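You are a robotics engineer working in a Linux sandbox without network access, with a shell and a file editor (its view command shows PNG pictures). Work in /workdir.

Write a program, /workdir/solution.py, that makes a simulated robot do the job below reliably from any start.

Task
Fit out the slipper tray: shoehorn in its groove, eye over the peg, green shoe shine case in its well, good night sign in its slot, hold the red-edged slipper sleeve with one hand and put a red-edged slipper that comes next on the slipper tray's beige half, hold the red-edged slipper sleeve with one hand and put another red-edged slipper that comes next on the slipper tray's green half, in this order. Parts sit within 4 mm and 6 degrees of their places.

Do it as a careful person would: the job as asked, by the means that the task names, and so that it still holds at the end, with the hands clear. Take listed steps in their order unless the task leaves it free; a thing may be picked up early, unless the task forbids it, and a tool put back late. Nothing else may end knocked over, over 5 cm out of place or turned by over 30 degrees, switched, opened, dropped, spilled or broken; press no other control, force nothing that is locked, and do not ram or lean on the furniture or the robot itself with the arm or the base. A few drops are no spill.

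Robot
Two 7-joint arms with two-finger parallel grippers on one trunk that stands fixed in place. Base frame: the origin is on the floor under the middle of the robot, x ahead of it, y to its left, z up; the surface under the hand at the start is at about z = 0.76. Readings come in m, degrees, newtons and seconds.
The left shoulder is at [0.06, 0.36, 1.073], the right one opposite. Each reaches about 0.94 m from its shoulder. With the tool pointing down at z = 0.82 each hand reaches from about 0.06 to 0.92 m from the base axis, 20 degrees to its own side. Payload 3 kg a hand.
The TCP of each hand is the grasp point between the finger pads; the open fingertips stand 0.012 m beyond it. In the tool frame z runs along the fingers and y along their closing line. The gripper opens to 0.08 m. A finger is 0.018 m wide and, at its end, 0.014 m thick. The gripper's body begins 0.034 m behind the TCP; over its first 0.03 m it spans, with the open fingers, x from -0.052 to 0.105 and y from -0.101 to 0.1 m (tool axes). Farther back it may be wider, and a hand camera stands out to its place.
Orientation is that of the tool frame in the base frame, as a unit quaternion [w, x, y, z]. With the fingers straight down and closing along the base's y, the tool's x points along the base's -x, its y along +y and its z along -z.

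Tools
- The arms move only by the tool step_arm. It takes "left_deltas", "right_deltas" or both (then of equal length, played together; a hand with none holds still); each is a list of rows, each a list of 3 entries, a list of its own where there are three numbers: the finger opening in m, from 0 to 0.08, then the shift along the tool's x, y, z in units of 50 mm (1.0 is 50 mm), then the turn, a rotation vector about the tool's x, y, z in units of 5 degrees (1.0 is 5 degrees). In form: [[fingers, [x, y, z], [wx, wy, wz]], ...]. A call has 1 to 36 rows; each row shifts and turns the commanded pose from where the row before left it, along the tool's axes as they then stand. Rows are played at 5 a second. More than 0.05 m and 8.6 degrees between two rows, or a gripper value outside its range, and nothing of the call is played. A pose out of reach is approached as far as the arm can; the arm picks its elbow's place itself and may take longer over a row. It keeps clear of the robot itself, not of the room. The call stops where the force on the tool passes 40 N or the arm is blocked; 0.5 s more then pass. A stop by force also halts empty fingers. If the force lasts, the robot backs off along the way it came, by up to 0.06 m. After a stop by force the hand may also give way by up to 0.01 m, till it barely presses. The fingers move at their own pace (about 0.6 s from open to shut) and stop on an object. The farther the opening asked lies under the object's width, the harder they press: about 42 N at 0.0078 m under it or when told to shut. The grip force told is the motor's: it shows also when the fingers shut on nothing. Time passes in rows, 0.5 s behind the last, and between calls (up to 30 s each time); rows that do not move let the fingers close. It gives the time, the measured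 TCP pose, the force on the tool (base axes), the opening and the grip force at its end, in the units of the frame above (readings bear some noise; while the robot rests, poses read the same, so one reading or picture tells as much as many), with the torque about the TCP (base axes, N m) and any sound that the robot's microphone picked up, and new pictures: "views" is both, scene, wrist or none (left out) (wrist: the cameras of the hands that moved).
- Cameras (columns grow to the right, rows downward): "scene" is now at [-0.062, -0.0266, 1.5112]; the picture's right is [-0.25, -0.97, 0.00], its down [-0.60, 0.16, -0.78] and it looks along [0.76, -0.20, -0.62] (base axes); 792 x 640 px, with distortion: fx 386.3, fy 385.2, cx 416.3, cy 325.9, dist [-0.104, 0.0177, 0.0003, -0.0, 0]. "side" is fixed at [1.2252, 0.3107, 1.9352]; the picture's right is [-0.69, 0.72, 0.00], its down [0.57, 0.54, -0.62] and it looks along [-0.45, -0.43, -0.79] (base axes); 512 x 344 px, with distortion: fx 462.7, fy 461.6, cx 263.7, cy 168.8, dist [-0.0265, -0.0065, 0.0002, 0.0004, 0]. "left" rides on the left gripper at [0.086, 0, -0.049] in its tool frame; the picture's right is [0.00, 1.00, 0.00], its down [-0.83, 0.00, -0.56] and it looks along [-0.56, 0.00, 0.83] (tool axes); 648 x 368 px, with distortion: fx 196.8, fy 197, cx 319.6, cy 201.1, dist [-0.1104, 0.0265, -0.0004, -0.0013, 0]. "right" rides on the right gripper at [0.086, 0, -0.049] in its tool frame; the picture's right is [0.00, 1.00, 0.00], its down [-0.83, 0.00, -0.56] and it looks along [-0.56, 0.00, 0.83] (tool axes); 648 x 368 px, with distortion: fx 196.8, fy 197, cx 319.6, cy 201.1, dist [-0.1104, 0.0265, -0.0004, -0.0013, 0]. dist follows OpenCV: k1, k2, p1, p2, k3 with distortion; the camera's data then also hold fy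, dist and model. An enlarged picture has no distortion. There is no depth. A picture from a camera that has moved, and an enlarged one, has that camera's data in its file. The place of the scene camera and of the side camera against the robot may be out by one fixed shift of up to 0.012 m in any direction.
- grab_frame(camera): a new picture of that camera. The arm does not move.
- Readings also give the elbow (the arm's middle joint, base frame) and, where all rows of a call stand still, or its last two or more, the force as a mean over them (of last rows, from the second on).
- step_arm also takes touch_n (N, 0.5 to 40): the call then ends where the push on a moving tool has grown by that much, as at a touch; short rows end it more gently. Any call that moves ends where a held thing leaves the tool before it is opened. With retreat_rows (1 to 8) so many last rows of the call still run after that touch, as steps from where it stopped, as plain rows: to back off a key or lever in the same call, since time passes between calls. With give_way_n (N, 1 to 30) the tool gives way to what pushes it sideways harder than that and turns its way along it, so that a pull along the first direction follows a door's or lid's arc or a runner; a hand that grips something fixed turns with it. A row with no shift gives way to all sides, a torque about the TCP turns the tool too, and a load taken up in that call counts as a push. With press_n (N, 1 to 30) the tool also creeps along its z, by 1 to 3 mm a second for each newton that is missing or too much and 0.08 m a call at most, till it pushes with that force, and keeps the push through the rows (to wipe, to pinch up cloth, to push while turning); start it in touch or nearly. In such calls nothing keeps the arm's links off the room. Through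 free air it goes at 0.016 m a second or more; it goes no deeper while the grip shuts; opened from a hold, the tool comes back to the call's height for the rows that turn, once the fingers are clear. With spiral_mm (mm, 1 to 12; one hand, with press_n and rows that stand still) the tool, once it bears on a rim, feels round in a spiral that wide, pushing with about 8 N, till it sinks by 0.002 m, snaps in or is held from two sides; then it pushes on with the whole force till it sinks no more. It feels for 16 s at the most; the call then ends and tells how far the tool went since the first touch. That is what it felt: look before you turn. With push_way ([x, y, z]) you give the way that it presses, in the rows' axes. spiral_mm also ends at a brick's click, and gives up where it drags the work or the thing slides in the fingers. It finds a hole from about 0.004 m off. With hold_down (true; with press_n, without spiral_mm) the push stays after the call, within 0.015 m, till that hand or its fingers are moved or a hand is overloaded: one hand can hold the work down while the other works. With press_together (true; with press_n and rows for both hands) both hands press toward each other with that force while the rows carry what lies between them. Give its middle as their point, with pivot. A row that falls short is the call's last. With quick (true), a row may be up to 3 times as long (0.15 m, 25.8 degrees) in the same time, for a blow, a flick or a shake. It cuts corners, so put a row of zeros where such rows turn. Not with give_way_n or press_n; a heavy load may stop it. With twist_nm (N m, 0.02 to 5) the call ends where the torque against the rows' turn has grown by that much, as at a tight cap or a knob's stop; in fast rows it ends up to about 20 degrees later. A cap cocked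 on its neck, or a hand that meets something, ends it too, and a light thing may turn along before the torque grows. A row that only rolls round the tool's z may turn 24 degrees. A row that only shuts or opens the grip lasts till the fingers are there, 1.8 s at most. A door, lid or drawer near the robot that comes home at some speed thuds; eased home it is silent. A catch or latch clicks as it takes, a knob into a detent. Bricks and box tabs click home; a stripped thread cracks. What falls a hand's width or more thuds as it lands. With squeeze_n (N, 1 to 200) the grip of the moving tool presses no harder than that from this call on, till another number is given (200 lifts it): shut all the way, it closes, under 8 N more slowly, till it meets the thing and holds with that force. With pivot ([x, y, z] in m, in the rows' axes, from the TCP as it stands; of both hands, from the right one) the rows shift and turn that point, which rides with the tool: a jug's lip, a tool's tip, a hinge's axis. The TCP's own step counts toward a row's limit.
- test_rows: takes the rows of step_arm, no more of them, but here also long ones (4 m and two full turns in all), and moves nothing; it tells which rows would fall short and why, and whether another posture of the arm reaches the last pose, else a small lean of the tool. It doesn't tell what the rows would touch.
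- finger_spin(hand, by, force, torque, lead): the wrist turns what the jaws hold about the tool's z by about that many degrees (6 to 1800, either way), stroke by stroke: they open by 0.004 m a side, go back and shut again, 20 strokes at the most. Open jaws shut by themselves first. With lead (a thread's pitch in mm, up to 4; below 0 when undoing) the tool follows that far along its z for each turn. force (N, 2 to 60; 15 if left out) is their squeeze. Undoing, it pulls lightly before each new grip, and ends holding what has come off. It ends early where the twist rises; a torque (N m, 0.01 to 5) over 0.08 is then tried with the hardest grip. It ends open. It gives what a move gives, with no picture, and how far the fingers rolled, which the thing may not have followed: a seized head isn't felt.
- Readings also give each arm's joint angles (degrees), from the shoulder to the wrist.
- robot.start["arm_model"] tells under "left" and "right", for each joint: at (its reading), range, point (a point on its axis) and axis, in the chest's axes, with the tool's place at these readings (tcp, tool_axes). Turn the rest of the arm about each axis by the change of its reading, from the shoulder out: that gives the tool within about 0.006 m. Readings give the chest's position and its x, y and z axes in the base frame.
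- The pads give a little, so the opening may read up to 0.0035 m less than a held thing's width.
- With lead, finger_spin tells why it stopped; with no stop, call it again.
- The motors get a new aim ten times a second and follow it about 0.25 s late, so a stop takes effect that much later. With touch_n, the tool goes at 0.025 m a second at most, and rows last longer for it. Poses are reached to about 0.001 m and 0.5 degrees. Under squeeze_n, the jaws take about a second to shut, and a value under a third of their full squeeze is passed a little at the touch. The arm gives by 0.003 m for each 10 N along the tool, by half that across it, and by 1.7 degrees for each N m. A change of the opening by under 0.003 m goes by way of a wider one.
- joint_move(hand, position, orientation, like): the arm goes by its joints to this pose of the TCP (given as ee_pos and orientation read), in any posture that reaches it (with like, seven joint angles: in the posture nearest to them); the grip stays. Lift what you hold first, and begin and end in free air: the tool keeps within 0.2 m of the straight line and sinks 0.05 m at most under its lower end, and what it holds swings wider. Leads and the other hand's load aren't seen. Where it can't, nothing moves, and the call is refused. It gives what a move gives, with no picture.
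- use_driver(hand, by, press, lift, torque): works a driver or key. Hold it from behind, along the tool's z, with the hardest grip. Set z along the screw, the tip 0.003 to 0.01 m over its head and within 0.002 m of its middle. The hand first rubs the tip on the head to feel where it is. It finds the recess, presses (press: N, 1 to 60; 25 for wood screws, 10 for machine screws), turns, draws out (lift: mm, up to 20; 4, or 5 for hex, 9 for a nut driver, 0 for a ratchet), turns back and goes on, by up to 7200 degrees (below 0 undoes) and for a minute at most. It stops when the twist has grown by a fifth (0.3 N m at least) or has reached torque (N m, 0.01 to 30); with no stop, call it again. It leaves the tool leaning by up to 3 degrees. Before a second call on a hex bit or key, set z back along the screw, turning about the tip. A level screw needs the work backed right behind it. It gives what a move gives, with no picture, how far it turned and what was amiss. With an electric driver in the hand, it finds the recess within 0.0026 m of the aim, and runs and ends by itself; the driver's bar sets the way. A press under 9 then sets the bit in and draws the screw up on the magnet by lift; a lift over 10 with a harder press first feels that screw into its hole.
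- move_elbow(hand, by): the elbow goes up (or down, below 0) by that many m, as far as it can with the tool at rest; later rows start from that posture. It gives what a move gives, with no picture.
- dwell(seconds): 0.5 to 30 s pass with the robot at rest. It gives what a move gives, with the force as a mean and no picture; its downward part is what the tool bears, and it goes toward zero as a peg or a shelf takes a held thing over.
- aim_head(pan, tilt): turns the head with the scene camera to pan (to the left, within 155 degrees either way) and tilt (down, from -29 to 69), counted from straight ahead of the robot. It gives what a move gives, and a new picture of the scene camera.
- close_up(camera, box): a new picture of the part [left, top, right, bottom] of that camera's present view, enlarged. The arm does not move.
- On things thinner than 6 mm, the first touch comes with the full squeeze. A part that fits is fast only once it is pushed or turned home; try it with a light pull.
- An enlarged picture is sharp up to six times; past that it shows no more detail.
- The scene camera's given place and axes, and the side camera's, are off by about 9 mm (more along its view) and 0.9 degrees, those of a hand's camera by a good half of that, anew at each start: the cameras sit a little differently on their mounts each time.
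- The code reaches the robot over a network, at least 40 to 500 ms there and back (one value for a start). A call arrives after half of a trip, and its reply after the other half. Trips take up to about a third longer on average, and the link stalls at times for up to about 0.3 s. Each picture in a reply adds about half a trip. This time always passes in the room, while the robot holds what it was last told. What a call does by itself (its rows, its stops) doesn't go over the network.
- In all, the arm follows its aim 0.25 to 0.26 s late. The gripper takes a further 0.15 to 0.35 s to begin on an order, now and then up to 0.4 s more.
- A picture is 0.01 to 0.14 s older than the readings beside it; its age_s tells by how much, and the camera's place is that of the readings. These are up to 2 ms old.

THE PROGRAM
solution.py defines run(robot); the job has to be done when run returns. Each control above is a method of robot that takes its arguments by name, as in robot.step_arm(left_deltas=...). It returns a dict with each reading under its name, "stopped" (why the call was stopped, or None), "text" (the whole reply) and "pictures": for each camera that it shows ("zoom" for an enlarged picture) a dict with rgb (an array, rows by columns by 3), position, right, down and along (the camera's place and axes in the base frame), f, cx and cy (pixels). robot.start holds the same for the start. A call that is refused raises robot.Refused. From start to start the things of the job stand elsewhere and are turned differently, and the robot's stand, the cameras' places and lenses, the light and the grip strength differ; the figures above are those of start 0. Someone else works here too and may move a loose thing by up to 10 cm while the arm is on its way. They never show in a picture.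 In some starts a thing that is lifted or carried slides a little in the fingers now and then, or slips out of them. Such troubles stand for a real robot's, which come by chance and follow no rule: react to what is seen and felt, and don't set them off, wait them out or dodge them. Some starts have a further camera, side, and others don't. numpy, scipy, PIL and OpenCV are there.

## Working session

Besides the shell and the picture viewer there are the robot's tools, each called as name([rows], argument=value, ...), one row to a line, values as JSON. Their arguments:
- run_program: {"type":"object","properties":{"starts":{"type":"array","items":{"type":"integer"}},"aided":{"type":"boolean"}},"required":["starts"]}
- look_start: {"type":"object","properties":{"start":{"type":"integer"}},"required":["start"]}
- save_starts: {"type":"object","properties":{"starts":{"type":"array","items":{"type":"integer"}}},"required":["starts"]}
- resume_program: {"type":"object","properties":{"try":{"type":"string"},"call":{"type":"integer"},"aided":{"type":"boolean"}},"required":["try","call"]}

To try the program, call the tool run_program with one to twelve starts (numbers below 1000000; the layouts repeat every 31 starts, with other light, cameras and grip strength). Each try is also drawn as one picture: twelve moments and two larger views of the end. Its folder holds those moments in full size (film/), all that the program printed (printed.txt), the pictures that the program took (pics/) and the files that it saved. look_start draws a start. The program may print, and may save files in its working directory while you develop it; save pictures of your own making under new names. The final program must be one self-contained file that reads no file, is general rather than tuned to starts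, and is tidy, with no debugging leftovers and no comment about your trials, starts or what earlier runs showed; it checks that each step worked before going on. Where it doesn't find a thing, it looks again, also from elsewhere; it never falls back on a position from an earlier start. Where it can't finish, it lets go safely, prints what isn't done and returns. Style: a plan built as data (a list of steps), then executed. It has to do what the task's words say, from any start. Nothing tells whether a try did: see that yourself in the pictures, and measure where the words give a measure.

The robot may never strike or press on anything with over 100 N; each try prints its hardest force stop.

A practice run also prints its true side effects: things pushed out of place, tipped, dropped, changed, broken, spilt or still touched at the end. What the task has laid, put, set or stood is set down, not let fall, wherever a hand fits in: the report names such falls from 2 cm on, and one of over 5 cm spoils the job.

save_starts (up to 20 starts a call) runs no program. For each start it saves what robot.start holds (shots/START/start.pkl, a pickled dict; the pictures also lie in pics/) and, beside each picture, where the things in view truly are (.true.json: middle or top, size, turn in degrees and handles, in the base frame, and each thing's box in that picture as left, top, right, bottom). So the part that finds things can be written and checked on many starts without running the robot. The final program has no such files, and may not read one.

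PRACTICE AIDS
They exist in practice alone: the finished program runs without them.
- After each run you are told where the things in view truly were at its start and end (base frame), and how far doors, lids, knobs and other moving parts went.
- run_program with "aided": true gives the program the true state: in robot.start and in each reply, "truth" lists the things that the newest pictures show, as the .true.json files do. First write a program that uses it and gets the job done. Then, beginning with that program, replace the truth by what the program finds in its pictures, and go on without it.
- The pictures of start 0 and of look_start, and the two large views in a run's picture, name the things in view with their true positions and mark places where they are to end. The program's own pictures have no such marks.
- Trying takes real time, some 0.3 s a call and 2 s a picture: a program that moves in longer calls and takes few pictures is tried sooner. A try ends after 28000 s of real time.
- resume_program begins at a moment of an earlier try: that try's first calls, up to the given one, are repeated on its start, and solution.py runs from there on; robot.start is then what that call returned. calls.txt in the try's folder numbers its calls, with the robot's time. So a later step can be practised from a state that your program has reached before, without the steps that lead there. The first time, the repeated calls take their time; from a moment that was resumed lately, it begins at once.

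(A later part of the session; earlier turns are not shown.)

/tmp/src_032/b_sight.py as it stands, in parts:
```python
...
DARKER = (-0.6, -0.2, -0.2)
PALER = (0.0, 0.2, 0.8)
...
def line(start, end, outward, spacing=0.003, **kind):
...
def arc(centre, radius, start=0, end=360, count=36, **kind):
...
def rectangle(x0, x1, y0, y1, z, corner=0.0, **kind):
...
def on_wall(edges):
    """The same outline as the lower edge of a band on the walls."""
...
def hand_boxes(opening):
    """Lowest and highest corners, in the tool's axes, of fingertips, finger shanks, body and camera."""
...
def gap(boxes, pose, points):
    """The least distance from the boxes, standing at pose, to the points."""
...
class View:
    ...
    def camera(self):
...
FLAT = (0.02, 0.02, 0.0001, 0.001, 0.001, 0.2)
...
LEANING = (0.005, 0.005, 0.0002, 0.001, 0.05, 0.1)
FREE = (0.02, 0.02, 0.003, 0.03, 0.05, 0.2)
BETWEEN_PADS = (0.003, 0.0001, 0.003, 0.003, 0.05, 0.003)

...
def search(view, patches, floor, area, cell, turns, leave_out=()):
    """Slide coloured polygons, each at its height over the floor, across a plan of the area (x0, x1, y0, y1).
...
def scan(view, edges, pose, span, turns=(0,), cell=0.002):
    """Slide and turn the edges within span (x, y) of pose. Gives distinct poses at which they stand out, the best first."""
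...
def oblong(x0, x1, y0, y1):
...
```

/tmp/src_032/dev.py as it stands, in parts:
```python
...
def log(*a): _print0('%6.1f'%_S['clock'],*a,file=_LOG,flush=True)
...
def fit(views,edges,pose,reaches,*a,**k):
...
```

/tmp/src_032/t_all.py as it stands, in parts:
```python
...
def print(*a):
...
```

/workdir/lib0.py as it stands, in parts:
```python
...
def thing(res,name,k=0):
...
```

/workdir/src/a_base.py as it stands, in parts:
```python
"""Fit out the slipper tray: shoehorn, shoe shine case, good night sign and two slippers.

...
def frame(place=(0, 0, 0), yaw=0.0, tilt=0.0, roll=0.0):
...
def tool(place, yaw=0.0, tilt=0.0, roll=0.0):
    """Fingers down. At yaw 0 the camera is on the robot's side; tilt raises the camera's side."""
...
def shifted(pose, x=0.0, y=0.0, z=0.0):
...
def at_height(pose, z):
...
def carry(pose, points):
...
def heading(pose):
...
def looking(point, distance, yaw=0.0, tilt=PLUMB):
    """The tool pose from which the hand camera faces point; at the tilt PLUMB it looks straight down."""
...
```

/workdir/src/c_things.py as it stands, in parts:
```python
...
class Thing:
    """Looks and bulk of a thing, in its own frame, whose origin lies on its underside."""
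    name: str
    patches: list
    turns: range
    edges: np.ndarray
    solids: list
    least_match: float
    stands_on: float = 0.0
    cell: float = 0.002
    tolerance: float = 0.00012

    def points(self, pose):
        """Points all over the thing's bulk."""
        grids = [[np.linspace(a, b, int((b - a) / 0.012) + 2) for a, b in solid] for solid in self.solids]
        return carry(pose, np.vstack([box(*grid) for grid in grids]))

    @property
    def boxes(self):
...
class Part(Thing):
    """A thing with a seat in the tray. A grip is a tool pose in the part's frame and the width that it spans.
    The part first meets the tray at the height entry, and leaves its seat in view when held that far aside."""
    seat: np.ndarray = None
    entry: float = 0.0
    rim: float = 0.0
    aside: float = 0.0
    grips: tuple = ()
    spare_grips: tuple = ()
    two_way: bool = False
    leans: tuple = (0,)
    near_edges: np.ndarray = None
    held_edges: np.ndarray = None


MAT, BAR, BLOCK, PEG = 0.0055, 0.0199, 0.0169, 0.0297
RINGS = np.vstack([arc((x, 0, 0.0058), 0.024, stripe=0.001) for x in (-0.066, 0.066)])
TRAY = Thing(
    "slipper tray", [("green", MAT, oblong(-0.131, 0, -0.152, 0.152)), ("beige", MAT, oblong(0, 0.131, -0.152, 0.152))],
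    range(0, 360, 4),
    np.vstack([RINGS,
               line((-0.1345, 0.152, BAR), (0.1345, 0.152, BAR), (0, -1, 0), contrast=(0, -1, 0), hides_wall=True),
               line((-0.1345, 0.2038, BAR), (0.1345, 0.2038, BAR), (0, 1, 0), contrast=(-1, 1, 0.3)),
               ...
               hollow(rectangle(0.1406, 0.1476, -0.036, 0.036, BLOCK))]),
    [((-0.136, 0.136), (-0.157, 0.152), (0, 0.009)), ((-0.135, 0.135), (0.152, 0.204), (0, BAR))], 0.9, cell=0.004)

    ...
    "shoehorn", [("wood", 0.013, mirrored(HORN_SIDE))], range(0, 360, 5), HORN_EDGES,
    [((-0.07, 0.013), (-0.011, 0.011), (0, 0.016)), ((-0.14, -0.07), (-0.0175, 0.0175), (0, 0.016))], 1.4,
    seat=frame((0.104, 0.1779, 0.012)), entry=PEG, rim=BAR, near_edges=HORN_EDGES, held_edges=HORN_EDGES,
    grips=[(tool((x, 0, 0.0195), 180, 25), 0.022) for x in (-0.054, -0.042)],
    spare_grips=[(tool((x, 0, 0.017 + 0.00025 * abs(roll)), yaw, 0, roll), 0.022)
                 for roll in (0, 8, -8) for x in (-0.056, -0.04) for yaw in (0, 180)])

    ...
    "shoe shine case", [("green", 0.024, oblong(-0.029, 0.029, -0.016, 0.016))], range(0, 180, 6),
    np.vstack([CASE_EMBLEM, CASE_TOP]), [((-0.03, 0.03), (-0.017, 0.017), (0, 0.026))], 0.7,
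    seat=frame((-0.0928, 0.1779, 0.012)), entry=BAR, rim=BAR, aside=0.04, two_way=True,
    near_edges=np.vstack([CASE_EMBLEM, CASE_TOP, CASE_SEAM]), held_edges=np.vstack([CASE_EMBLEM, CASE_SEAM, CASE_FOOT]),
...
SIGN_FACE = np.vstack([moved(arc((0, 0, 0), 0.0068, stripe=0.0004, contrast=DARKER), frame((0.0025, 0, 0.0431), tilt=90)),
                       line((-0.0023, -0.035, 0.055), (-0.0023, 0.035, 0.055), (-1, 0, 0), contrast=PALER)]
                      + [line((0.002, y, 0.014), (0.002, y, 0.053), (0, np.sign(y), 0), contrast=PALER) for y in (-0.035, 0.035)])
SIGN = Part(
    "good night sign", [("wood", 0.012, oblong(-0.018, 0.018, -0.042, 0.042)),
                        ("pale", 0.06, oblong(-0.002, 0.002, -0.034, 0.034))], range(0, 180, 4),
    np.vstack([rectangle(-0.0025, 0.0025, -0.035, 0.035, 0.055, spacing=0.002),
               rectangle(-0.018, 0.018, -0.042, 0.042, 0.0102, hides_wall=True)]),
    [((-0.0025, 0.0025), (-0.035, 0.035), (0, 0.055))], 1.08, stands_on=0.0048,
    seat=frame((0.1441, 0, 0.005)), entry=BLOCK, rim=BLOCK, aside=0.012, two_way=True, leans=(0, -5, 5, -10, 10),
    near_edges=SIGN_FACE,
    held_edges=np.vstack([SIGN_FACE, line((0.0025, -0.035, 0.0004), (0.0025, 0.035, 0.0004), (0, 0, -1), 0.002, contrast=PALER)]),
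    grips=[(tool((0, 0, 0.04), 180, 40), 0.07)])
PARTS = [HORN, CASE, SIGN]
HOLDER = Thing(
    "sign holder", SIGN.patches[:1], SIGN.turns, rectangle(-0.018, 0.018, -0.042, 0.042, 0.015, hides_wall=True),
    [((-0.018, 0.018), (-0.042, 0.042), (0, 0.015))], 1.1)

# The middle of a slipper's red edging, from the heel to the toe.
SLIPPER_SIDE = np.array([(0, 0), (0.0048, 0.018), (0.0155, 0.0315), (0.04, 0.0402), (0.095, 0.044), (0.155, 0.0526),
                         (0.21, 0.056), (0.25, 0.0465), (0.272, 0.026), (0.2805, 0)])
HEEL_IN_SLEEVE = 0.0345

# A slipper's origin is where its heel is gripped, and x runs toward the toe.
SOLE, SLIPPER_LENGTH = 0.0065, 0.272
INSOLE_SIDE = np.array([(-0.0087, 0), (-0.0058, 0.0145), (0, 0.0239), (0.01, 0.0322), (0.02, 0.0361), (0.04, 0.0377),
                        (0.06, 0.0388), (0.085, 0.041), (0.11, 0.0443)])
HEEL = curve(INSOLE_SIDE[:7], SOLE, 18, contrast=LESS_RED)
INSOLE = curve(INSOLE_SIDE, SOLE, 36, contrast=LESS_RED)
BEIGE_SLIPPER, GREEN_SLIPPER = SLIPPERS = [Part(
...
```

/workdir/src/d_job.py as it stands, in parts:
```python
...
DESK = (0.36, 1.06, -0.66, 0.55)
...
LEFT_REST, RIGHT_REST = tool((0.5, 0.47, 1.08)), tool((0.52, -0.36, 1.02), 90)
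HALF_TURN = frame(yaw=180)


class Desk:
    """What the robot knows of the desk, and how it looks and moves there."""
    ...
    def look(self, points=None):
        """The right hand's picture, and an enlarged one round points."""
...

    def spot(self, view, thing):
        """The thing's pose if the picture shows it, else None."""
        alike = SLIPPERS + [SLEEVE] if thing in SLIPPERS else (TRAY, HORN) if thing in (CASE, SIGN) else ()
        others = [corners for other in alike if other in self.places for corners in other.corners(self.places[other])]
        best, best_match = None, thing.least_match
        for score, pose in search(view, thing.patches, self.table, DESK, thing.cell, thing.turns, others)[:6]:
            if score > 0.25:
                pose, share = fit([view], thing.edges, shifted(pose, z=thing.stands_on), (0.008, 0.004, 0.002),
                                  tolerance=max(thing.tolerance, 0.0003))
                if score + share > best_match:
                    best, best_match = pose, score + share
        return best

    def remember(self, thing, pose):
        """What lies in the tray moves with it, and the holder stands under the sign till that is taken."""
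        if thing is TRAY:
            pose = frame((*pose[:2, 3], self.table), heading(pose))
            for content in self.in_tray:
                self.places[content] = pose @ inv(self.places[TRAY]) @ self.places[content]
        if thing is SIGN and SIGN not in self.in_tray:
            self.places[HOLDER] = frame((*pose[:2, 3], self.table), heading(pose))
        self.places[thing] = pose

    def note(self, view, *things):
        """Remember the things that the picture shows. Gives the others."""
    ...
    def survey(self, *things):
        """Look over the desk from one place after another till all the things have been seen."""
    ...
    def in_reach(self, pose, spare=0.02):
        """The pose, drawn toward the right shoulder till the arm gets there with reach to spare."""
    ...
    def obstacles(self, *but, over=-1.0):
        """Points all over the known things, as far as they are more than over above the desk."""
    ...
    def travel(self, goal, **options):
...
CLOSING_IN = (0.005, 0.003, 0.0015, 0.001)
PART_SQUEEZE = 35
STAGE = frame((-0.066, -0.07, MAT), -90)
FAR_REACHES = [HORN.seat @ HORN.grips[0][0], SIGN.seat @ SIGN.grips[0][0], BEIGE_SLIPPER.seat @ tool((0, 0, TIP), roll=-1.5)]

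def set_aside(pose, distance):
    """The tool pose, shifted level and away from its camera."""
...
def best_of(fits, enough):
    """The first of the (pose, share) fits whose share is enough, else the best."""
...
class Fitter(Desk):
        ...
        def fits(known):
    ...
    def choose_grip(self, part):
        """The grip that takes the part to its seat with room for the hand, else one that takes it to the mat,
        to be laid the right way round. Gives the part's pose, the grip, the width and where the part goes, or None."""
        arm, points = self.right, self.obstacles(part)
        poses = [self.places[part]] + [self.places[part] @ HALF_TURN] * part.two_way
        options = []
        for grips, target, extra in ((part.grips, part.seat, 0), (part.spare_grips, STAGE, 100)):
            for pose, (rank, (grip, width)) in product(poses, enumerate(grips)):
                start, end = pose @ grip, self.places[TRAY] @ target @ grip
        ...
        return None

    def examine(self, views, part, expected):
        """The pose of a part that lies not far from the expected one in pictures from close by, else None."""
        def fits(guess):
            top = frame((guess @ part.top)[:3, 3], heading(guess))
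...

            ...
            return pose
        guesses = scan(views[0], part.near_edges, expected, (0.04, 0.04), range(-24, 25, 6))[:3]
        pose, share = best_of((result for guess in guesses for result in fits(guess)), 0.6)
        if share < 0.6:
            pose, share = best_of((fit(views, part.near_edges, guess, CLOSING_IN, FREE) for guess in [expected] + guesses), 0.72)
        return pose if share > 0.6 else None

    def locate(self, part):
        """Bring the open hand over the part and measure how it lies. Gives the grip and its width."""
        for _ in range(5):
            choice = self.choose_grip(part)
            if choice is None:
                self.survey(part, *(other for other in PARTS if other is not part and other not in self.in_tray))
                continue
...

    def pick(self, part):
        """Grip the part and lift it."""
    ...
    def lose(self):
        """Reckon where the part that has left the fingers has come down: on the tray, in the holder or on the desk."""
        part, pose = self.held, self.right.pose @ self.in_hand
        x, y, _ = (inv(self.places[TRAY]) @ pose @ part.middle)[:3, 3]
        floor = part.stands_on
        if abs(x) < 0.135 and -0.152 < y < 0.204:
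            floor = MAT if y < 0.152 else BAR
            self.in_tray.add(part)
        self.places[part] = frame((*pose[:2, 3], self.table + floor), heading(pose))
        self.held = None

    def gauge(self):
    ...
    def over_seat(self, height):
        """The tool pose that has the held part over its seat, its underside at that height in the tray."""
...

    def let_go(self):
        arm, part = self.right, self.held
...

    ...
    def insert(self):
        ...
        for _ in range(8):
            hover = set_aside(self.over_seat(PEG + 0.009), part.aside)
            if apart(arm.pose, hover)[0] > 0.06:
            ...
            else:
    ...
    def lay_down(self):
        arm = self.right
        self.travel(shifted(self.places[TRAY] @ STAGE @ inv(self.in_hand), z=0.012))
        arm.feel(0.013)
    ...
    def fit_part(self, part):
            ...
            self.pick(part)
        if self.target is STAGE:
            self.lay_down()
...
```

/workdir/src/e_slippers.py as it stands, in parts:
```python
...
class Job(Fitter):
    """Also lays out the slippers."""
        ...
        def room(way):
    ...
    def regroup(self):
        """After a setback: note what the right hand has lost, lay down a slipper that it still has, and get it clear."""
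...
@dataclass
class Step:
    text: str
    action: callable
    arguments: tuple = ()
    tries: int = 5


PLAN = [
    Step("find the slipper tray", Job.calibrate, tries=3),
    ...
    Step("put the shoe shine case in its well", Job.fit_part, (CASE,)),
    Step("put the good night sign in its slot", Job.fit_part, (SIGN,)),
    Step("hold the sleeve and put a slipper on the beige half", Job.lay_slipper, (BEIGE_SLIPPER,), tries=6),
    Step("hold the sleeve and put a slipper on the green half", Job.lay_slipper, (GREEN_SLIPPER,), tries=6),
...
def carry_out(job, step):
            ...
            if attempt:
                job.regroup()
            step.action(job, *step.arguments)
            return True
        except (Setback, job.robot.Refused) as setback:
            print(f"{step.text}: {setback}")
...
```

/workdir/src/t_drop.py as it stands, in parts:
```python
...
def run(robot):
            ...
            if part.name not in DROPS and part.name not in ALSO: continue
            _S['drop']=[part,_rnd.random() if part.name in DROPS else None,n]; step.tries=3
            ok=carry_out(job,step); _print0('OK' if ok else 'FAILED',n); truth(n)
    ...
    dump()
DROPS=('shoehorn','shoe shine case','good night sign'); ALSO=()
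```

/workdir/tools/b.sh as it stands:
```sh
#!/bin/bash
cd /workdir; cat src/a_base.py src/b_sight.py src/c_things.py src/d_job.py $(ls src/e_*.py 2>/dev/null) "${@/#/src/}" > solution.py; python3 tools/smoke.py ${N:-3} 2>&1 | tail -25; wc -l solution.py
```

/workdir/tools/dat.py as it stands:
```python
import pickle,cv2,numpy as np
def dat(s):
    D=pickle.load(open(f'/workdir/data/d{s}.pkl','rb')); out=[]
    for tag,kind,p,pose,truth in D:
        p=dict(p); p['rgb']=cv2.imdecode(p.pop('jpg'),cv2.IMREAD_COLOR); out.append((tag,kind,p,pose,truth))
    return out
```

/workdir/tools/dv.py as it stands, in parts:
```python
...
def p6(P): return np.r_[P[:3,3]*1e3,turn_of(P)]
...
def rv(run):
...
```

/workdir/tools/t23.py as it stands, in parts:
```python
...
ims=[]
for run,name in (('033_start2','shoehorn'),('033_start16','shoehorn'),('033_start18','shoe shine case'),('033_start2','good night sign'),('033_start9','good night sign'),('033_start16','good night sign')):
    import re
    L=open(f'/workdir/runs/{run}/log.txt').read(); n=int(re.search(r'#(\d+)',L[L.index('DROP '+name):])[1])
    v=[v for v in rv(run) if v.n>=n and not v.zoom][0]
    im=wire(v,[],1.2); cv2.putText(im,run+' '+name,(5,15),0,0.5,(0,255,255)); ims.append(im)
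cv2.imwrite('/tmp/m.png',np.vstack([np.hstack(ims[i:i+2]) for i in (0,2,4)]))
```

```bash
cd /workdir; rm -rf /tmp/src_033; cp -r src /tmp/src_033; python3 - <<'E'
import re
def sub(f,a,b):
    s=open(f).read(); assert s.count(a)==1,(f,a,s.count(a)); open(f,'w').write(s.replace(a,b))
c='src/c_things.py'; d='src/d_job.py'; e='src/e_slippers.py'
sub(c,'''    """Looks and bulk of a thing, in its own frame, whose origin lies on its underside."""''',
'''    """Looks and bulk of a thing, in its own frame, whose origin lies on its underside.
    It stands that high over the desk, unless it has come down on one of its bases."""''')
sub(c,'''    stands_on: float = 0.0
''','''    stands_on: float = 0.0
    bases: tuple = ()
''')
sub(c,'''    """A thing with a seat in the tray. A grip is a tool pose in the part's frame and the width that it spans.
    The part first meets the tray at the height entry, and leaves its seat in view when held that far aside."""''',
'''    """A thing with a seat in the tray. A grip is a tool pose in the part's frame and the width that it spans;
    a spare grip only takes it to a stage on the mat, where it can be gripped anew.
    The part first meets the tray at the height entry, and leaves its seat in view when held that far aside."""''')
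sub(c,'''    spare_grips: tuple = ()
''','''    spare_grips: tuple = ()
    stages: tuple = ()
''')
sub(c,'''MAT, BAR, BLOCK, PEG = 0.0055, 0.0199, 0.0169, 0.0297
''','''MAT, RIM, BAR, BLOCK, PEG = 0.0055, 0.009, 0.0199, 0.0169, 0.0297
STAGE, HALF_TURN = frame((-0.066, -0.07, MAT), -90), frame(yaw=180)
''')
sub(c,'''    [((-0.136, 0.136), (-0.157, 0.152), (0, 0.009)), ((-0.135, 0.135), (0.152, 0.204), (0, BAR))], 0.9, cell=0.004)''',
'''    [((-0.136, 0.136), (-0.157, 0.152), (0, MAT)), ((-0.135, 0.135), (0.152, 0.204), (0, BAR)),
     ((-0.136, -0.131), (-0.157, 0.152), (0, RIM)), ((0.131, 0.136), (-0.157, 0.152), (0, RIM)),
     ((-0.136, 0.136), (-0.157, -0.152), (0, RIM))], 0.9, cell=0.004)''')
sub(c,'''(-0.0175, 0.0175), (0, 0.016))], 1.4,
''','''(-0.0175, 0.0175), (0, 0.016))], 1.4, bases=(TRAY,),
''')
sub(c,'''for roll in (0, 8, -8) for x in (-0.056, -0.04) for yaw in (0, 180)])''','''for roll in (0, 8, -8) for x in (-0.056, -0.04) for yaw in (0, 180)], stages=[STAGE])''')
sub(c,'''(0, 0.026))], 0.7,
''','''(0, 0.026))], 0.7, bases=(TRAY,),
''')
sub(c,'''1.08, stands_on=0.0048,
''','''1.08, stands_on=0.0048, bases=(TRAY,),
''')
sub(c,'''HOLDER = Thing(
    "sign holder", SIGN.patches[:1], SIGN.turns, rectangle(-0.018, 0.018, -0.042, 0.042, 0.015, hides_wall=True),
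    [((-0.018, 0.018), (-0.042, 0.042), (0, 0.015))], 1.1)
''','''HOLDER = Thing(
    "sign holder", SIGN.patches[:1], SIGN.turns, rectangle(-0.018, 0.018, -0.042, 0.042, 0.015, hides_wall=True),
    [((-0.018, 0.018), (-0.042, 0.042), (0, 0.015))], 1.1)

# A sign that has fallen flat has its top toward -x. The hand stands it up with a quarter turn about the fingers' closing line.
STOOD_UP = frame((-0.0025, 0, 0.0275), tilt=90)
FLAT_SIGN_EDGES = np.vstack([arc((-0.0156, 0, 0.005), 0.0068, count=48, stripe=0.0004, contrast=DARKER),
                             rectangle(-0.0275, 0.0275, -0.035, 0.035, 0.005, contrast=PALER, hides_wall=True),
                             on_wall(rectangle(-0.0275, 0.0275, -0.035, 0.035, 0.0002, contrast=PALER))])
FLAT_SIGN = Part(
    "fallen sign", [("pale", 0.012, oblong(-0.027, 0.027, -0.034, 0.034))], range(0, 360, 6), FLAT_SIGN_EDGES,
    [((-0.0275, 0.0275), (-0.035, 0.035), (0, 0.005))], 1.2, bases=(TRAY, HOLDER), near_edges=FLAT_SIGN_EDGES,
    spare_grips=[(tool((-0.018, 0, 0.0155), 0, tilt), 0.07) for tilt in (-20, -16)],
    stages=[STAGE @ STOOD_UP, STAGE @ HALF_TURN @ STOOD_UP])
''')
sub(d,'''HALF_TURN = frame(yaw=180)
''','')
sub(d,'''STAGE = frame((-0.066, -0.07, MAT), -90)
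''','')
sub(d,'''    def spot(self, view, thing):''','''    def grounded(self, thing, pose):
        """The thing's pose when it lies level on what is under its middle."""
        middle = at_height(pose @ thing.middle, self.table + 0.001)[None, :3, 3]
        tops = [solid[1, 2] for base in thing.bases if base in self.places for solid in base.boxes
                if gap(solid[None], self.places[base], middle) < 0]
        return frame((*pose[:2, 3], self.table + max(tops, default=thing.stands_on)), heading(pose))

    def spot(self, view, thing):''')
sub(d,"shifted(pose, z=thing.stands_on), (0.008","self.grounded(thing, pose), (0.008")
sub(d,"for content in self.in_tray:","for content in self.in_tray & set(self.places):")
sub(d,'''        """The grip that takes the part to its seat with room for the hand, else one that takes it to the mat,
        to be laid the right way round. Gives''','''        """The grip that takes the part to its seat with room for the hand, else one that takes it to a stage.
        Gives''')
sub(d,'''((part.grips, part.seat, 0), (part.spare_grips, STAGE, 100)):''','''[(part.grips, part.seat, 0)] + [(part.spare_grips, stage, 100) for stage in part.stages]:''')
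sub(d,'''        guesses = scan(views[0], part.near_edges, expected, (0.04, 0.04), range(-24, 25, 6))[:3]
        pose, share = best_of((result for guess in guesses for result in fits(guess)), 0.6)
        if share < 0.6:
            pose, share = best_of((fit(views, part.near_edges, guess, CLOSING_IN, FREE) for guess in [expected] + guesses), 0.72)
        return pose if share > 0.6 else None
''','''        guesses = scan(views[0], part.near_edges, expected, (0.04, 0.04), range(-24, 25, 6))[:3]
        level, share = best_of((result for guess in guesses for result in fits(self.grounded(part, guess))), 0.72)
        if share > 0.72:
            return level
        self.travel(self.in_reach(self.right.aim @ frame((0, 0.04, -0.015))), rest=1)
        views = views + self.look(carry(level, part.near_edges[:, :3]))
        pose, share = best_of((fit(views, part.near_edges, guess, (0.008, *CLOSING_IN), FREE)
                               for guess in [level, expected] + guesses), 0.72)
        return pose if share > 0.6 else None
''')
sub(d,'''        """The pose of a part that lies not far from the expected one in pictures from close by, else None."""''',
'''        """The pose of a part that lies not far from the expected one in pictures from close by, else None.
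        If it does not seem to lie level, a look from a second place tells how it lies."""''')
sub(d,'''        """Reckon where the part that has left the fingers has come down: on the tray, in the holder or on the desk."""
        part, pose = self.held, self.right.pose @ self.in_hand
        x, y, _ = (inv(self.places[TRAY]) @ pose @ part.middle)[:3, 3]
        floor = part.stands_on
        if abs(x) < 0.135 and -0.152 < y < 0.204:
            floor = MAT if y < 0.152 else BAR
            self.in_tray.add(part)
        self.places[part] = frame((*pose[:2, 3], self.table + floor), heading(pose))
        self.held = None
''','''        """Reckon where the part that has left the fingers has come down."""
        part, self.held = self.held, None
        self.places[part] = self.grounded(part, self.right.pose @ self.in_hand)
        if self.places[part][2, 3] > self.table + part.stands_on:
            self.in_tray.add(part)
''')
sub(d,'''    def let_go(self):''','''    def hover(self):
        """The tool pose that has both the held part and its seat in view, as low as there is room."""
        boxes, points = hand_boxes(self.right.width), self.obstacles(self.held, over=0.024)
        for height in PEG + np.arange(0.009, 0.06, 0.005):
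            pose = set_aside(self.over_seat(height), self.held.aside)
            if min(gap(boxes, pose, points), gap(self.held.boxes, pose @ self.in_hand, points)) > 0.008:
                break
        return pose

    def let_go(self):''')
sub(d,"hover = set_aside(self.over_seat(PEG + 0.009), part.aside)","hover = self.hover()")
sub(d,"self.places[TRAY] @ STAGE @ inv(self.in_hand), z=0.012","self.places[TRAY] @ self.target @ inv(self.in_hand), z=0.012")
s=open(d).read().replace("if self.target is STAGE:","if self.target is not part.seat:"); open(d,'w').write(s)
open(d,'a').write('''
    def raise_sign(self):
        """If the sign has fallen flat, take it by its sides and stand it on the mat."""
        if not self.held:
            if FLAT_SIGN in self.places:
                self.places[SIGN] = self.places.pop(FLAT_SIGN)
            self.travel(self.in_reach(looking(self.places[SIGN][:3, 3], 0.2, 90, 25)), rest=1)
            if self.note(self.look()[0], FLAT_SIGN):
                return
            del self.places[SIGN]
            self.pick(FLAT_SIGN)
        if self.held is FLAT_SIGN:
            self.lay_down()
            self.places[SIGN] = self.places.pop(FLAT_SIGN) @ inv(STOOD_UP)
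            self.in_tray.add(SIGN)
''')
sub(e,'''class Step:
    text: str
    action: callable
    arguments: tuple = ()
    tries: int = 5
''','''class Step:
    """An action that raises a Setback unless it has worked, and a remedy that goes before each further try."""
    text: str
    action: callable
    arguments: tuple = ()
    tries: int = 7
    remedy: callable = None
''')
sub(e,"Job.fit_part, (SIGN,)),","Job.fit_part, (SIGN,), remedy=Job.raise_sign),")
s=open(e).read().replace(",), tries=6)",",))"); open(e,'w').write(s)
sub(e,'''                job.regroup()
''','''                job.regroup()
            if attempt and step.remedy:
                step.remedy(job)
''')
E
cat tools/smoke.py | head -70; cat tools/t22.py | head -40
```

```text
# kinematic fake robot: runs the code paths of solution.py with stubbed sight, with and without random setbacks
import os,pickle,sys,random,types,io,contextlib,traceback,numpy as np; os.chdir('/tmp')
from scipy.spatial.transform import Rotation
M=types.ModuleType('sol'); sys.modules['sol']=M; G=M.__dict__; exec(compile(open('/workdir/solution.py').read(),'solution.py','exec'),G)
ST=pickle.load(open('/workdir/shots/0/start.pkl','rb')); frame,twist=G['frame'],G['twist']
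P={'p':0.0}; bad=lambda k=1:random.random()<k*P['p']
def up(name,var):
    f=sys._getframe(1)
    while f:
        if f.f_code.co_name==name: return f.f_locals.get(var,True)
        f=f.f_back
class R:
    fake=True
    class Refused(Exception): pass
    def __init__(s):
        s.start=ST; s.r={k:v for k,v in ST.items() if k not in('pictures','truth')}; s.pose={h:G['Arm'](None,h,ST).pose for h in('left','right')}; s.held=0
    def step_arm(s,**k):
        stop=None
        for h in('left','right'):
            for o,sh,t in k.get(h+'_deltas',[]):
                assert 0<=o<=0.08 and np.linalg.norm(sh)<=1.0001 and np.linalg.norm(t)<=1.72,(o,sh,t)
                s.pose[h]=s.pose[h]@twist(np.r_[np.multiply(sh,0.05),np.radians(t)*5]); w=o
                if o==0 and h=='left': w=0 if bad() else 0.0015
                if h=='right':
                    if o>0: s.held=0
                    elif 'squeeze_n' in k: s.held=0.07 if up('pinch_heel','x') else (up('pick','width') or 0.07)-0.001
                    elif s.held and bad(0.03): s.held=0; stop='the held thing left the tool'
                    w=o or s.held
                s.r[h+'_grip_width']=w; s.r[h+'_grip_force']=30*(o==0)
            if h+'_deltas' in k: assert 1<=len(k[h+'_deltas'])<=36,len(k[h+'_deltas'])
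            s.r[h+'_ee_pos']=s.pose[h][:3,3].tolist(); x,y,z,w=Rotation.from_matrix(s.pose[h][:3,:3]).as_quat(); s.r[h+'_orientation']=[w,x,y,z]
        return {**s.r,'stopped':stop or ('touch' if 'touch_n' in k and bad() else None),'text':''}
    def test_rows(s,**k): return {'text':'every row is in reach'}
    def grab_frame(s,camera):
        C=s.pose['right']@G['CAMERA_IN_TOOL']; p={**ST['pictures']['right'],'position':C[:3,3],'right':C[:3,0],'down':C[:3,1],'along':C[:3,2]}
        return {'pictures':{'right':p,'zoom':p},'text':''}
    def close_up(s,camera,box):
        assert 0<=box[0]<box[2]<=648 and 0<=box[1]<box[3]<=368,box; return s.grab_frame(camera)
W={G['TRAY']:frame((0.826,-0.325,0.76)),G['HORN']:frame((0.48,-0.2,0.76),15),G['CASE']:frame((0.63,-0.3,0.76),8),G['SIGN']:frame((0.632,-0.166,0.7648),-7),G['SLEEVE']:frame((0.59,-0.085,0.76),90)}
def cal(self):
    self.left.move(G['LEFT_REST']); self.survey(G['TRAY'],G['HORN'],G['CASE'],G['SIGN'],G['SLEEVE'])
G['Desk'].spot=lambda self,v,t,*a,**k:None if bad() else self.places.get(t,W.get(t,frame((0.7,-0.3,0.76))))
G['fit']=lambda v,e,p,*a,**k:(p,0.0 if bad() else 1.0)
sc=G['scan']; G['scan']=lambda v,e,p,*a,**k:(sc(v,e,p,*a,**k),[p])[1]
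G['redness']=lambda v,p:np.ones(len(p))
G['PLAN'][0].action=cal
G['_FAKE']=True
if 'dump' in G: G['dump']=lambda:0; G['_spot0']=None
for seed in range(int(sys.argv[1]) if len(sys.argv)>1 else 3):
    random.seed(seed); P['p']=0.15*bool(seed); o=io.StringIO()
    with contextlib.redirect_stdout(o): G['run'](R())
    t=o.getvalue()
    if 'Traceback' in t: print(t[t.index('Traceback'):][-900:]); break
    print(seed,len(t.splitlines()),[l[:70] for l in t.splitlines() if 'Not done' in l or 'fitted' in l or not seed])
exec(open('/workdir/tools/dv.py').read())
V=rv('032_start42'); vs=[v for v in V if v.n==75]
seat=frame((0.7871,-0.3246,0.7603),-0.8)@SIGN.seat
for lean in (0,-4,4,-8,8):
    P,sh=fit(vs,SIGN.near_edges,seat@frame(tilt=lean),(0.005,0.003,0.0015,0.001),FREE); print(lean,round(sh,2),p6(inv(seat)@P))
```

```bash
cd /workdir; python3 - <<'E'
f='src/d_job.py'; s=open(f).read()
a="self.survey(part, *(other for other in PARTS if other is not part and other not in self.in_tray))"
assert a in s
s=s.replace(a,"self.survey(part, *set(PARTS) & set(self.places) - self.in_tray - {part})"); open(f,'w').write(s)
E
cat > tools/t24.py <<'E'
exec(open('/workdir/tools/dv.py').read()); exec(open('/workdir/src/d_job.py').read())
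import re
for run in sys.argv[1:]:
    V=rv(run); L=open(f'/workdir/runs/{run}/log.txt').read()
    i=L.index('DROP good night'); n0=int(re.findall(r'#(\d+)',L[:i])[-1])
    D=Desk.__new__(Desk); D.table=0.76; D.in_tray=set()
    T=V[-1].truth; tr=[v.truth for v in V if 'slipper tray' in v.truth][-1]['slipper tray']
    m=re.findall(r'fit fits #\d+ share (0\.[89]\d|1.00) change \[[^]]*\] at \[ *([\d.]+) +(-[\d.]+) +(7[56]\d\.\d*) +\S+ +\S+ +(\S+) *\]',L[:i])
    m=[x for x in m if float(x[1])>760 and abs(float(x[3])-760)<2][-1]
    D.places={TRAY:frame((float(m[1])/1e3,float(m[2])/1e3,0.76),float(m[4]))}
    h=[t for k,t in T.items() if 'holder' in k or 'stand' in k]
    if h: D.places[HOLDER]=frame((*h[0]['centre'][:2],0.76),h[0]['yaw']+90)
    print(run,T['good night sign']['centre'],T['good night sign']['yaw'],T['good night sign']['tilt'],[(x['name'],x['centre'],x['yaw']) for x in h])
    k=0
    for v in V:
        if v.zoom or (v.n<n0 and v.who!='survey'): continue
        k+=1
        if k>7: break
        res=[]
        for score,pose in search(v,FLAT_SIGN.patches,0.76,DESK,0.002,FLAT_SIGN.turns)[:6]:
            if score>0.25:
                P,sh=fit([v],FLAT_SIGN.edges,D.grounded(FLAT_SIGN,pose),(0.008,0.004,0.002),tolerance=0.0003); res.append((round(score+sh,2),round(float(score),2),p6(P)[[0,1,2,5]].round().tolist()))
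        res.sort(reverse=True); print('  ',v.who,v.n,'after' if v.n>n0 else 'before','cam z %.2f'%(v.camera[2,3]-0.76),res[:2])
E
python3 tools/t24.py 033_start9 033_start11 033_start2 033_start16 033_start0 2>&1 | sed 's/np.float64//g' | cut -c1-190
```

```text
033_start9 [0.609, -0.17, 0.777] -104.0 90 [('sign holder', [0.617, -0.157, 0.767], -64.0)]
   survey 3 before cam z 0.37 [((1.06), 0.65, [719.0, -154.0, 780.0, 90.0]), ((0.99), 0.65, [719.0, -154.0, 780.0, -90.0])]
   locate 110 after cam z 0.19 [((1.51), 0.55, [609.0, -170.0, 775.0, -14.0]), ((1.11), 0.55, [608.0, -170.0, 775.0, 166.0])]
   survey 112 after cam z 0.38 [((1.43), 0.74, [609.0, -170.0, 775.0, -14.0]), ((1.37), 0.74, [609.0, -170.0, 775.0, 166.0])]
   survey 114 after cam z 0.38 [((1.35), 0.72, [609.0, -169.0, 775.0, 166.0]), ((1.35), 0.72, [609.0, -169.0, 775.0, -14.0])]
   survey 116 after cam z 0.36 [((1.39), 0.75, [609.0, -170.0, 775.0, -14.0]), ((1.3), 0.75, [609.0, -171.0, 775.0, 167.0])]
   survey 118 after cam z 0.38 [((1.48), 0.73, [609.0, -170.0, 775.0, -14.0]), ((1.36), 0.73, [609.0, -170.0, 775.0, 166.0])]
   survey 120 after cam z 0.38 [((1.02), 0.58, [400.0, 104.0, 760.0, -3.0]), ((0.96), 0.48, [627.0, 206.0, 760.0, -93.0])]
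033_start11 [0.63, -0.196, 0.777] -50.0 90 [('sign holder', [0.617, -0.168, 0.767], -62.0)]
   survey 3 before cam z 0.37 [((0.97), 0.52, [542.0, -52.0, 760.0, 180.0]), ((0.87), 0.52, [542.0, -52.0, 760.0, -0.0])]
   survey 61 before cam z 0.37 [((0.95), 0.52, [545.0, -46.0, 760.0, 180.0]), ((0.94), 0.57, [687.0, -149.0, 780.0, 90.0])]
   survey 67 before cam z 0.37 [((1.03), 0.52, [553.0, -53.0, 760.0, -91.0]), ((0.95), 0.52, [730.0, -524.0, 760.0, 94.0])]
   locate 127 after cam z 0.19 [((1.53), 0.53, [630.0, -196.0, 775.0, 40.0]), ((1.08), 0.53, [630.0, -197.0, 775.0, -140.0])]
   survey 129 after cam z 0.37 [((1.34), 0.71, [630.0, -196.0, 775.0, 40.0]), ((1.34), 0.71, [630.0, -196.0, 775.0, -140.0])]
   survey 131 after cam z 0.37 [((1.32), 0.69, [630.0, -196.0, 775.0, 40.0]), ((1.32), 0.69, [630.0, -196.0, 775.0, -140.0])]
   survey 133 after cam z 0.37 [((1.34), 0.71, [630.0, -196.0, 775.0, 40.0]), ((1.34), 0.71, [630.0, -196.0, 775.0, -140.0])]
033_start2 [0.707, -0.192, 0.778] -99.0 90 [('sign holder', [0.625, -0.091, 0.767], -75.0)]
   survey 3 before cam z 0.37 [((1.17), 0.73, [726.0, -88.0, 780.0, 90.0]), ((1.15), 0.73, [726.0, -88.0, 780.0, -90.0])]
   survey 43 before cam z 0.36 [((1.04), 0.68, [768.0, -93.0, 780.0, -90.0]), ((1.02), 0.68, [768.0, -93.0, 780.0, 90.0])]
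   survey 45 before cam z 0.36 [((1.07), 0.7, [767.0, -93.0, 780.0, -90.0]), ((1.03), 0.7, [767.0, -94.0, 780.0, 91.0])]
   survey 47 before cam z 0.36 [((1.04), 0.68, [768.0, -93.0, 780.0, -90.0]), ((1.03), 0.68, [768.0, -98.0, 780.0, 90.0])]
   survey 49 before cam z 0.36 [((1.07), 0.69, [768.0, -93.0, 780.0, -90.0]), ((1.05), 0.69, [768.0, -93.0, 780.0, 90.0])]
   survey 52 before cam z 0.36 [((1.05), 0.69, [767.0, -93.0, 780.0, -90.0]), ((1.03), 0.69, [767.0, -94.0, 780.0, 90.0])]
   survey 54 before cam z 0.36 [((1.07), 0.68, [768.0, -98.0, 780.0, 90.0]), ((1.05), 0.68, [768.0, -93.0, 780.0, -90.0])]
033_start16 [0.779, -0.074, 0.775] -107.0 73 [('sign holder', [0.625, 0.011, 0.767], -91.0)]
   survey 3 before cam z 0.37 [((1.06), 0.68, [721.0, 18.0, 780.0, -90.0]), ((1.02), 0.68, [721.0, 18.0, 780.0, 90.0])]
   survey 51 before cam z 0.37 [((1.01), 0.58, [691.0, 6.0, 780.0, -91.0]), ((0.96), 0.52, [552.0, 85.0, 760.0, 90.0])]
   survey 53 before cam z 0.37 [((1.01), 0.6, [696.0, 6.0, 780.0, -91.0]), ((0.96), 0.52, [552.0, 97.0, 760.0, -91.0])]
   survey 55 before cam z 0.37 [((0.98), 0.57, [693.0, 6.0, 780.0, -90.0]), ((0.95), 0.52, [552.0, 97.0, 760.0, -90.0])]
   survey 57 before cam z 0.37 [((1.04), 0.6, [687.0, 6.0, 780.0, -91.0]), ((0.95), 0.52, [403.0, -101.0, 760.0, 177.0])]
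   survey 60 before cam z 0.37 [((1.03), 0.6, [687.0, 6.0, 780.0, -91.0]), ((1.02), 0.54, [404.0, -101.0, 760.0, -179.0])]
   survey 62 before cam z 0.37 [((1.01), 0.6, [687.0, 6.0, 780.0, -91.0]), ((0.96), 0.53, [395.0, -99.0, 760.0, 87.0])]
033_start0 [0.932, -0.327, 0.792] -91.0 0 [('sign holder', [0.597, -0.149, 0.767], -112.0)]
   survey 3 before cam z 0.37 [((1.07), 0.64, [722.0, -155.0, 780.0, 89.0]), ((0.97), 0.64, [722.0, -155.0, 780.0, -91.0])]
   locate 116 after cam z 0.20 [((1.05), 0.65, [735.0, -520.0, 760.0, 89.0]), ((1.02), 0.65, [729.0, -520.0, 760.0, -91.0])]
   locate 120 after cam z 0.20 [((1.0), 0.46, [635.0, -56.0, 760.0, 1.0]), ((0.91), 0.54, [636.0, 64.0, 760.0, 180.0])]
   gauge 127 after cam z 0.19 [((0.87), 0.5, [994.0, -557.0, 760.0, 1.0]), ((0.86), 0.5, [1003.0, -557.0, 760.0, 177.0])]
   is_seated 133 after cam z 0.19 [((0.84), 0.51, [914.0, -555.0, 760.0, 175.0]), ((0.82), 0.5, [987.0, -554.0, 760.0, -95.0])]
```

```bash
cd /workdir; sed -i "s/if v.zoom or (v.n<n0 and v.who!='survey'): continue/if v.zoom or v.n<n0: continue/; s/if k>7: break/if k>4: break/; s/FLAT_SIGN.turns)\[:6\]/FLAT_SIGN.turns)[:12]/" tools/t24.py
python3 tools/t24.py 033_start2 033_start16 2>&1 | sed 's/np.float64//g' | cut -c1-190
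cat > /tmp/a.py <<'E'
exec(open('/workdir/tools/dv.py').read())
import re
ims=[]
for run in ('033_start2','033_start16','033_start9','033_start11'):
    V=rv(run); L=open(f'/workdir/runs/{run}/log.txt').read()
    i=L.index('DROP good night'); n0=int(re.findall(r'#(\d+)',L[:i])[-1])
    v=[v for v in V if v.n>n0 and not v.zoom][0]; ims.append(np.clip(v.picture['rgb'][...,::-1]*1.2,0,255).astype(np.uint8))
cv2.imwrite('/tmp/m.png',np.vstack([np.hstack(ims[:2]),np.hstack(ims[2:])]))
E
python3 /tmp/a.py
```

```text
033_start2 [0.707, -0.192, 0.778] -99.0 90 [('sign holder', [0.625, -0.091, 0.767], -75.0)]
   survey 110 after cam z 0.36 [((1.39), 0.8, [711.0, -191.0, 766.0, 168.0]), ((1.39), 0.8, [711.0, -191.0, 766.0, -13.0])]
   survey 112 after cam z 0.36 [((1.15), 0.64, [711.0, -193.0, 765.0, 166.0]), ((1.12), 0.64, [712.0, -191.0, 766.0, -13.0])]
   survey 114 after cam z 0.34 [((1.16), 0.77, [719.0, -199.0, 766.0, -98.0]), ((1.15), 0.77, [714.0, -198.0, 766.0, 83.0])]
   survey 116 after cam z 0.36 [((1.41), 0.83, [710.0, -191.0, 766.0, -13.0]), ((1.39), 0.83, [710.0, -191.0, 766.0, 167.0])]
033_start16 [0.779, -0.074, 0.775] -107.0 73 [('sign holder', [0.625, 0.011, 0.767], -91.0)]
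   locate 144 after cam z 0.18 [((1.2), 0.57, [774.0, -73.0, 766.0, -17.0]), ((1.14), 0.67, [805.0, -366.0, 760.0, 90.0])]
   survey 146 after cam z 0.37 [((0.98), 0.53, [627.0, 86.0, 760.0, -89.0]), ((0.97), 0.51, [723.0, -393.0, 760.0, 3.0])]
   survey 148 after cam z 0.37 [((1.02), 0.54, [920.0, -408.0, 760.0, -91.0]), ((1.0), 0.6, [408.0, -250.0, 760.0, 66.0])]
   survey 150 after cam z 0.35 [((1.02), 0.52, [729.0, -372.0, 760.0, -89.0]), ((0.97), 0.53, [633.0, 105.0, 760.0, 0.0])]
```

View /tmp/m.png

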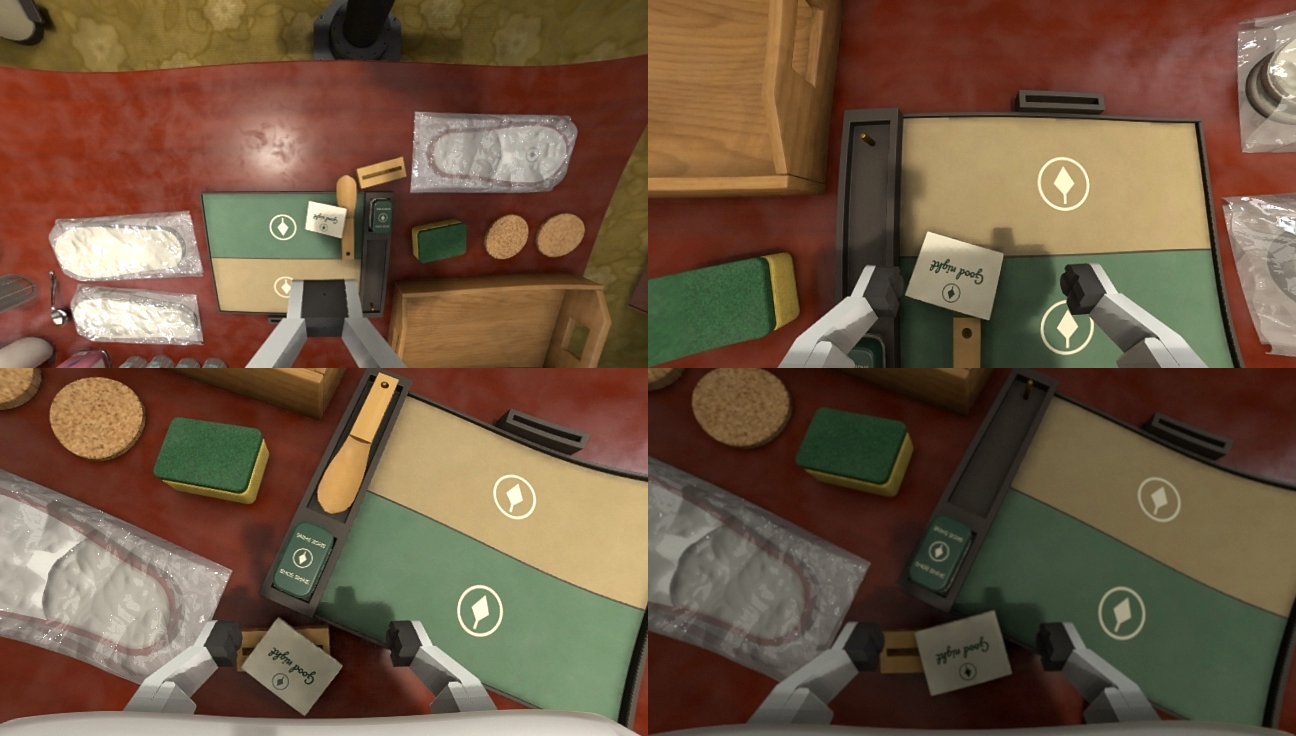

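```bash
cd /workdir; sed -i "s/(0.008,0.004,0.002),tolerance=0.0003); res.append((round(score+sh,2),round(float(score),2),p6(P)\[\[0,1,2,5\]\].round().tolist()))/(0.008,0.004,0.002),(0.02,0.02,0.006,0.1,0.1,0.2),tolerance=0.0003); res.append((round(sh,2),round(float(score),2),np.r_[P[:3,3]*1e3,heading(P),np.degrees(np.arccos(P[2,2]))].round().astype(int).tolist()))/; s/if k>4: break/if k>(2 if run[-1]!='0' else 4): break/; s/res\[:2\]/res[:3]/" tools/t24.py
python3 tools/t24.py 033_start2 033_start16 033_start9 033_start11 033_start0 033_start18 2>&1 | sed 's/np.float64//g' | cut -c1-190
```

```text
033_start2 [0.707, -0.192, 0.778] -99.0 90 [('sign holder', [0.625, -0.091, 0.767], -75.0)]
   survey 110 after cam z 0.36 [((0.63), 0.8, [709, -191, 771, 170, 13]), ((0.63), 0.8, [709, -191, 771, -10, 13]), ((0.6), 0.59, [408, -100, 767, -172, 10])]
   survey 112 after cam z 0.36 [((0.54), 0.64, [715, -190, 767, 4, 32]), ((0.51), 0.6, [872, -97, 774, 83, 9]), ((0.49), 0.55, [891, -99, 781, 94, 7])]
033_start16 [0.779, -0.074, 0.775] -107.0 73 [('sign holder', [0.625, 0.011, 0.767], -91.0)]
   locate 144 after cam z 0.18 [((1.0), 0.57, [777, -74, 771, -17, 17]), ((0.65), 0.55, [894, 7, 767, 87, 7]), ((0.59), 0.55, [894, 7, 767, -93, 7])]
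   survey 146 after cam z 0.37 [((0.57), 0.53, [627, 85, 764, -89, 12]), ((0.52), 0.51, [731, -383, 758, 95, 10]), ((0.49), 0.51, [725, -393, 752, -174, 10])]
033_start9 [0.609, -0.17, 0.777] -104.0 90 [('sign holder', [0.617, -0.157, 0.767], -64.0)]
   locate 110 after cam z 0.19 [((1.0), 0.55, [608, -170, 774, -14, 2]), ((0.56), 0.55, [608, -170, 774, 166, 2]), ((0.36), 0.47, [629, -62, 766, 89, 11])]
   survey 112 after cam z 0.38 [((0.7), 0.74, [609, -170, 773, -14, 1]), ((0.63), 0.74, [609, -170, 774, 166, 1]), ((0.57), 0.52, [544, -42, 750, 180, 5])]
033_start11 [0.63, -0.196, 0.777] -50.0 90 [('sign holder', [0.617, -0.168, 0.767], -62.0)]
   locate 127 after cam z 0.19 [((1.0), 0.53, [630, -196, 775, 40, 1]), ((0.54), 0.62, [775, -144, 768, 91, 12]), ((0.52), 0.5, [885, -143, 759, 88, 6])]
   survey 129 after cam z 0.37 [((0.63), 0.71, [630, -196, 779, 40, 2]), ((0.63), 0.71, [630, -196, 779, -140, 2]), ((0.57), 0.52, [543, -43, 752, 180, 3])]
033_start0 [0.932, -0.327, 0.792] -91.0 0 [('sign holder', [0.597, -0.149, 0.767], -112.0)]
   locate 116 after cam z 0.20 [((0.45), 0.65, [725, -499, 771, -84, 4]), ((0.43), 0.65, [739, -519, 762, 67, 15]), ((0.41), 0.64, [722, -529, 759, 4, 3])]
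   locate 120 after cam z 0.20 [((0.67), 0.46, [636, -57, 762, 0, 9]), ((0.48), 0.49, [635, 76, 765, -180, 6]), ((0.45), 0.49, [636, 79, 763, 0, 8])]
   gauge 127 after cam z 0.19 [((0.58), 0.47, [913, -320, 769, -1, 11]), ((0.58), 0.47, [912, -318, 764, 179, 5]), ((0.48), 0.45, [997, -618, 763, 179, 4])]
   is_seated 133 after cam z 0.19 [((0.41), 0.5, [989, -563, 752, -95, 7]), ((0.39), 0.51, [919, -543, 774, 176, 10]), ((0.38), 0.51, [919, -563, 753, 81, 12])]
033_start18 [0.939, -0.275, 0.792] -91.0 0 [('sign holder', [0.628, -0.213, 0.767], -102.0)]
   locate 122 after cam z 0.19 [((0.61), 0.72, [698, -92, 773, 89, 8]), ((0.61), 0.72, [698, -92, 773, -91, 8]), ((0.5), 0.59, [727, -93, 775, 88, 9])]
   locate 126 after cam z 0.19 [((0.65), 0.73, [698, -91, 772, 88, 7]), ((0.52), 0.73, [698, -89, 775, -91, 2]), ((0.46), 0.56, [691, -101, 793, -1, 8])]
```

```bash
cd /workdir; python3 - <<'E'
def sub(f,a,b):
    s=open(f).read(); assert s.count(a)==1,(f,a,s.count(a)); open(f,'w').write(s.replace(a,b))
b='src/b_sight.py'; c='src/c_things.py'; d='src/d_job.py'; e='src/e_slippers.py'
sub(b,'''BETWEEN_PADS =''','''ASKEW = (0.02, 0.02, 0.006, 0.1, 0.1, 0.2)
BETWEEN_PADS =''')
sub(c,'''    leans: tuple = (0,)
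''','''    leans: tuple = (0,)
    slack: tuple = FLAT
''')
sub(c,'''    near_edges=SIGN_FACE,
''','''    slack=LEANING, near_edges=SIGN_FACE,
''')
sub(c,'''1.2, bases=(TRAY, HOLDER), near_edges=FLAT_SIGN_EDGES,''','''1.4, bases=(TRAY, HOLDER), slack=ASKEW, near_edges=FLAT_SIGN_EDGES,''')
sub(d,'''CLOSING_IN,
                          LEANING if part is SIGN else FLAT)''','''CLOSING_IN, part.slack)''')
sub(d,'''(0.008, *CLOSING_IN), FREE)''','''(0.008, *CLOSING_IN), ASKEW)''')
sub(d,'''            if self.note(self.look()[0], FLAT_SIGN):
                return
            del self.places[SIGN]
''','''            views = self.look()
            guesses = search(views[0], FLAT_SIGN.patches, self.table, DESK, FLAT_SIGN.cell, FLAT_SIGN.turns)[:12]
            pose, share = best_of((fit(views, FLAT_SIGN.edges, self.grounded(FLAT_SIGN, guess), (0.008, 0.004, 0.002), ASKEW, 0.0003)
                                   for _, guess in guesses), 0.92)
            if share < 0.8:
                return
            del self.places[SIGN]
            self.places[FLAT_SIGN] = pose
''')
sub(d,"looking(self.places[SIGN][:3, 3], 0.2, 90, 25)","looking(self.places[SIGN][:3, 3], 0.18, 90, 25)")
t='src/t_drop.py'
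sub(t,"step.tries=3","step.tries=5")
sub(t,"DROPS=('shoehorn','shoe shine case','good night sign'); ALSO=()","DROPS=('good night sign',); ALSO=()")
sub(t,"_rnd.random() if","(0.25+0.75*_rnd.random()) if")
E
tools/b.sh dev.py t_all.py; cat src/{a_base,b_sight,c_things,d_job,e_slippers,dev,t_all,t_drop}.py > solution.py
```

```text
0 2 ['0s The slipper tray is fitted out.', 'clock 0.0']
1 2 ['0s The slipper tray is fitted out.']
2 3 ['0s The slipper tray is fitted out.']
1593 solution.py
```

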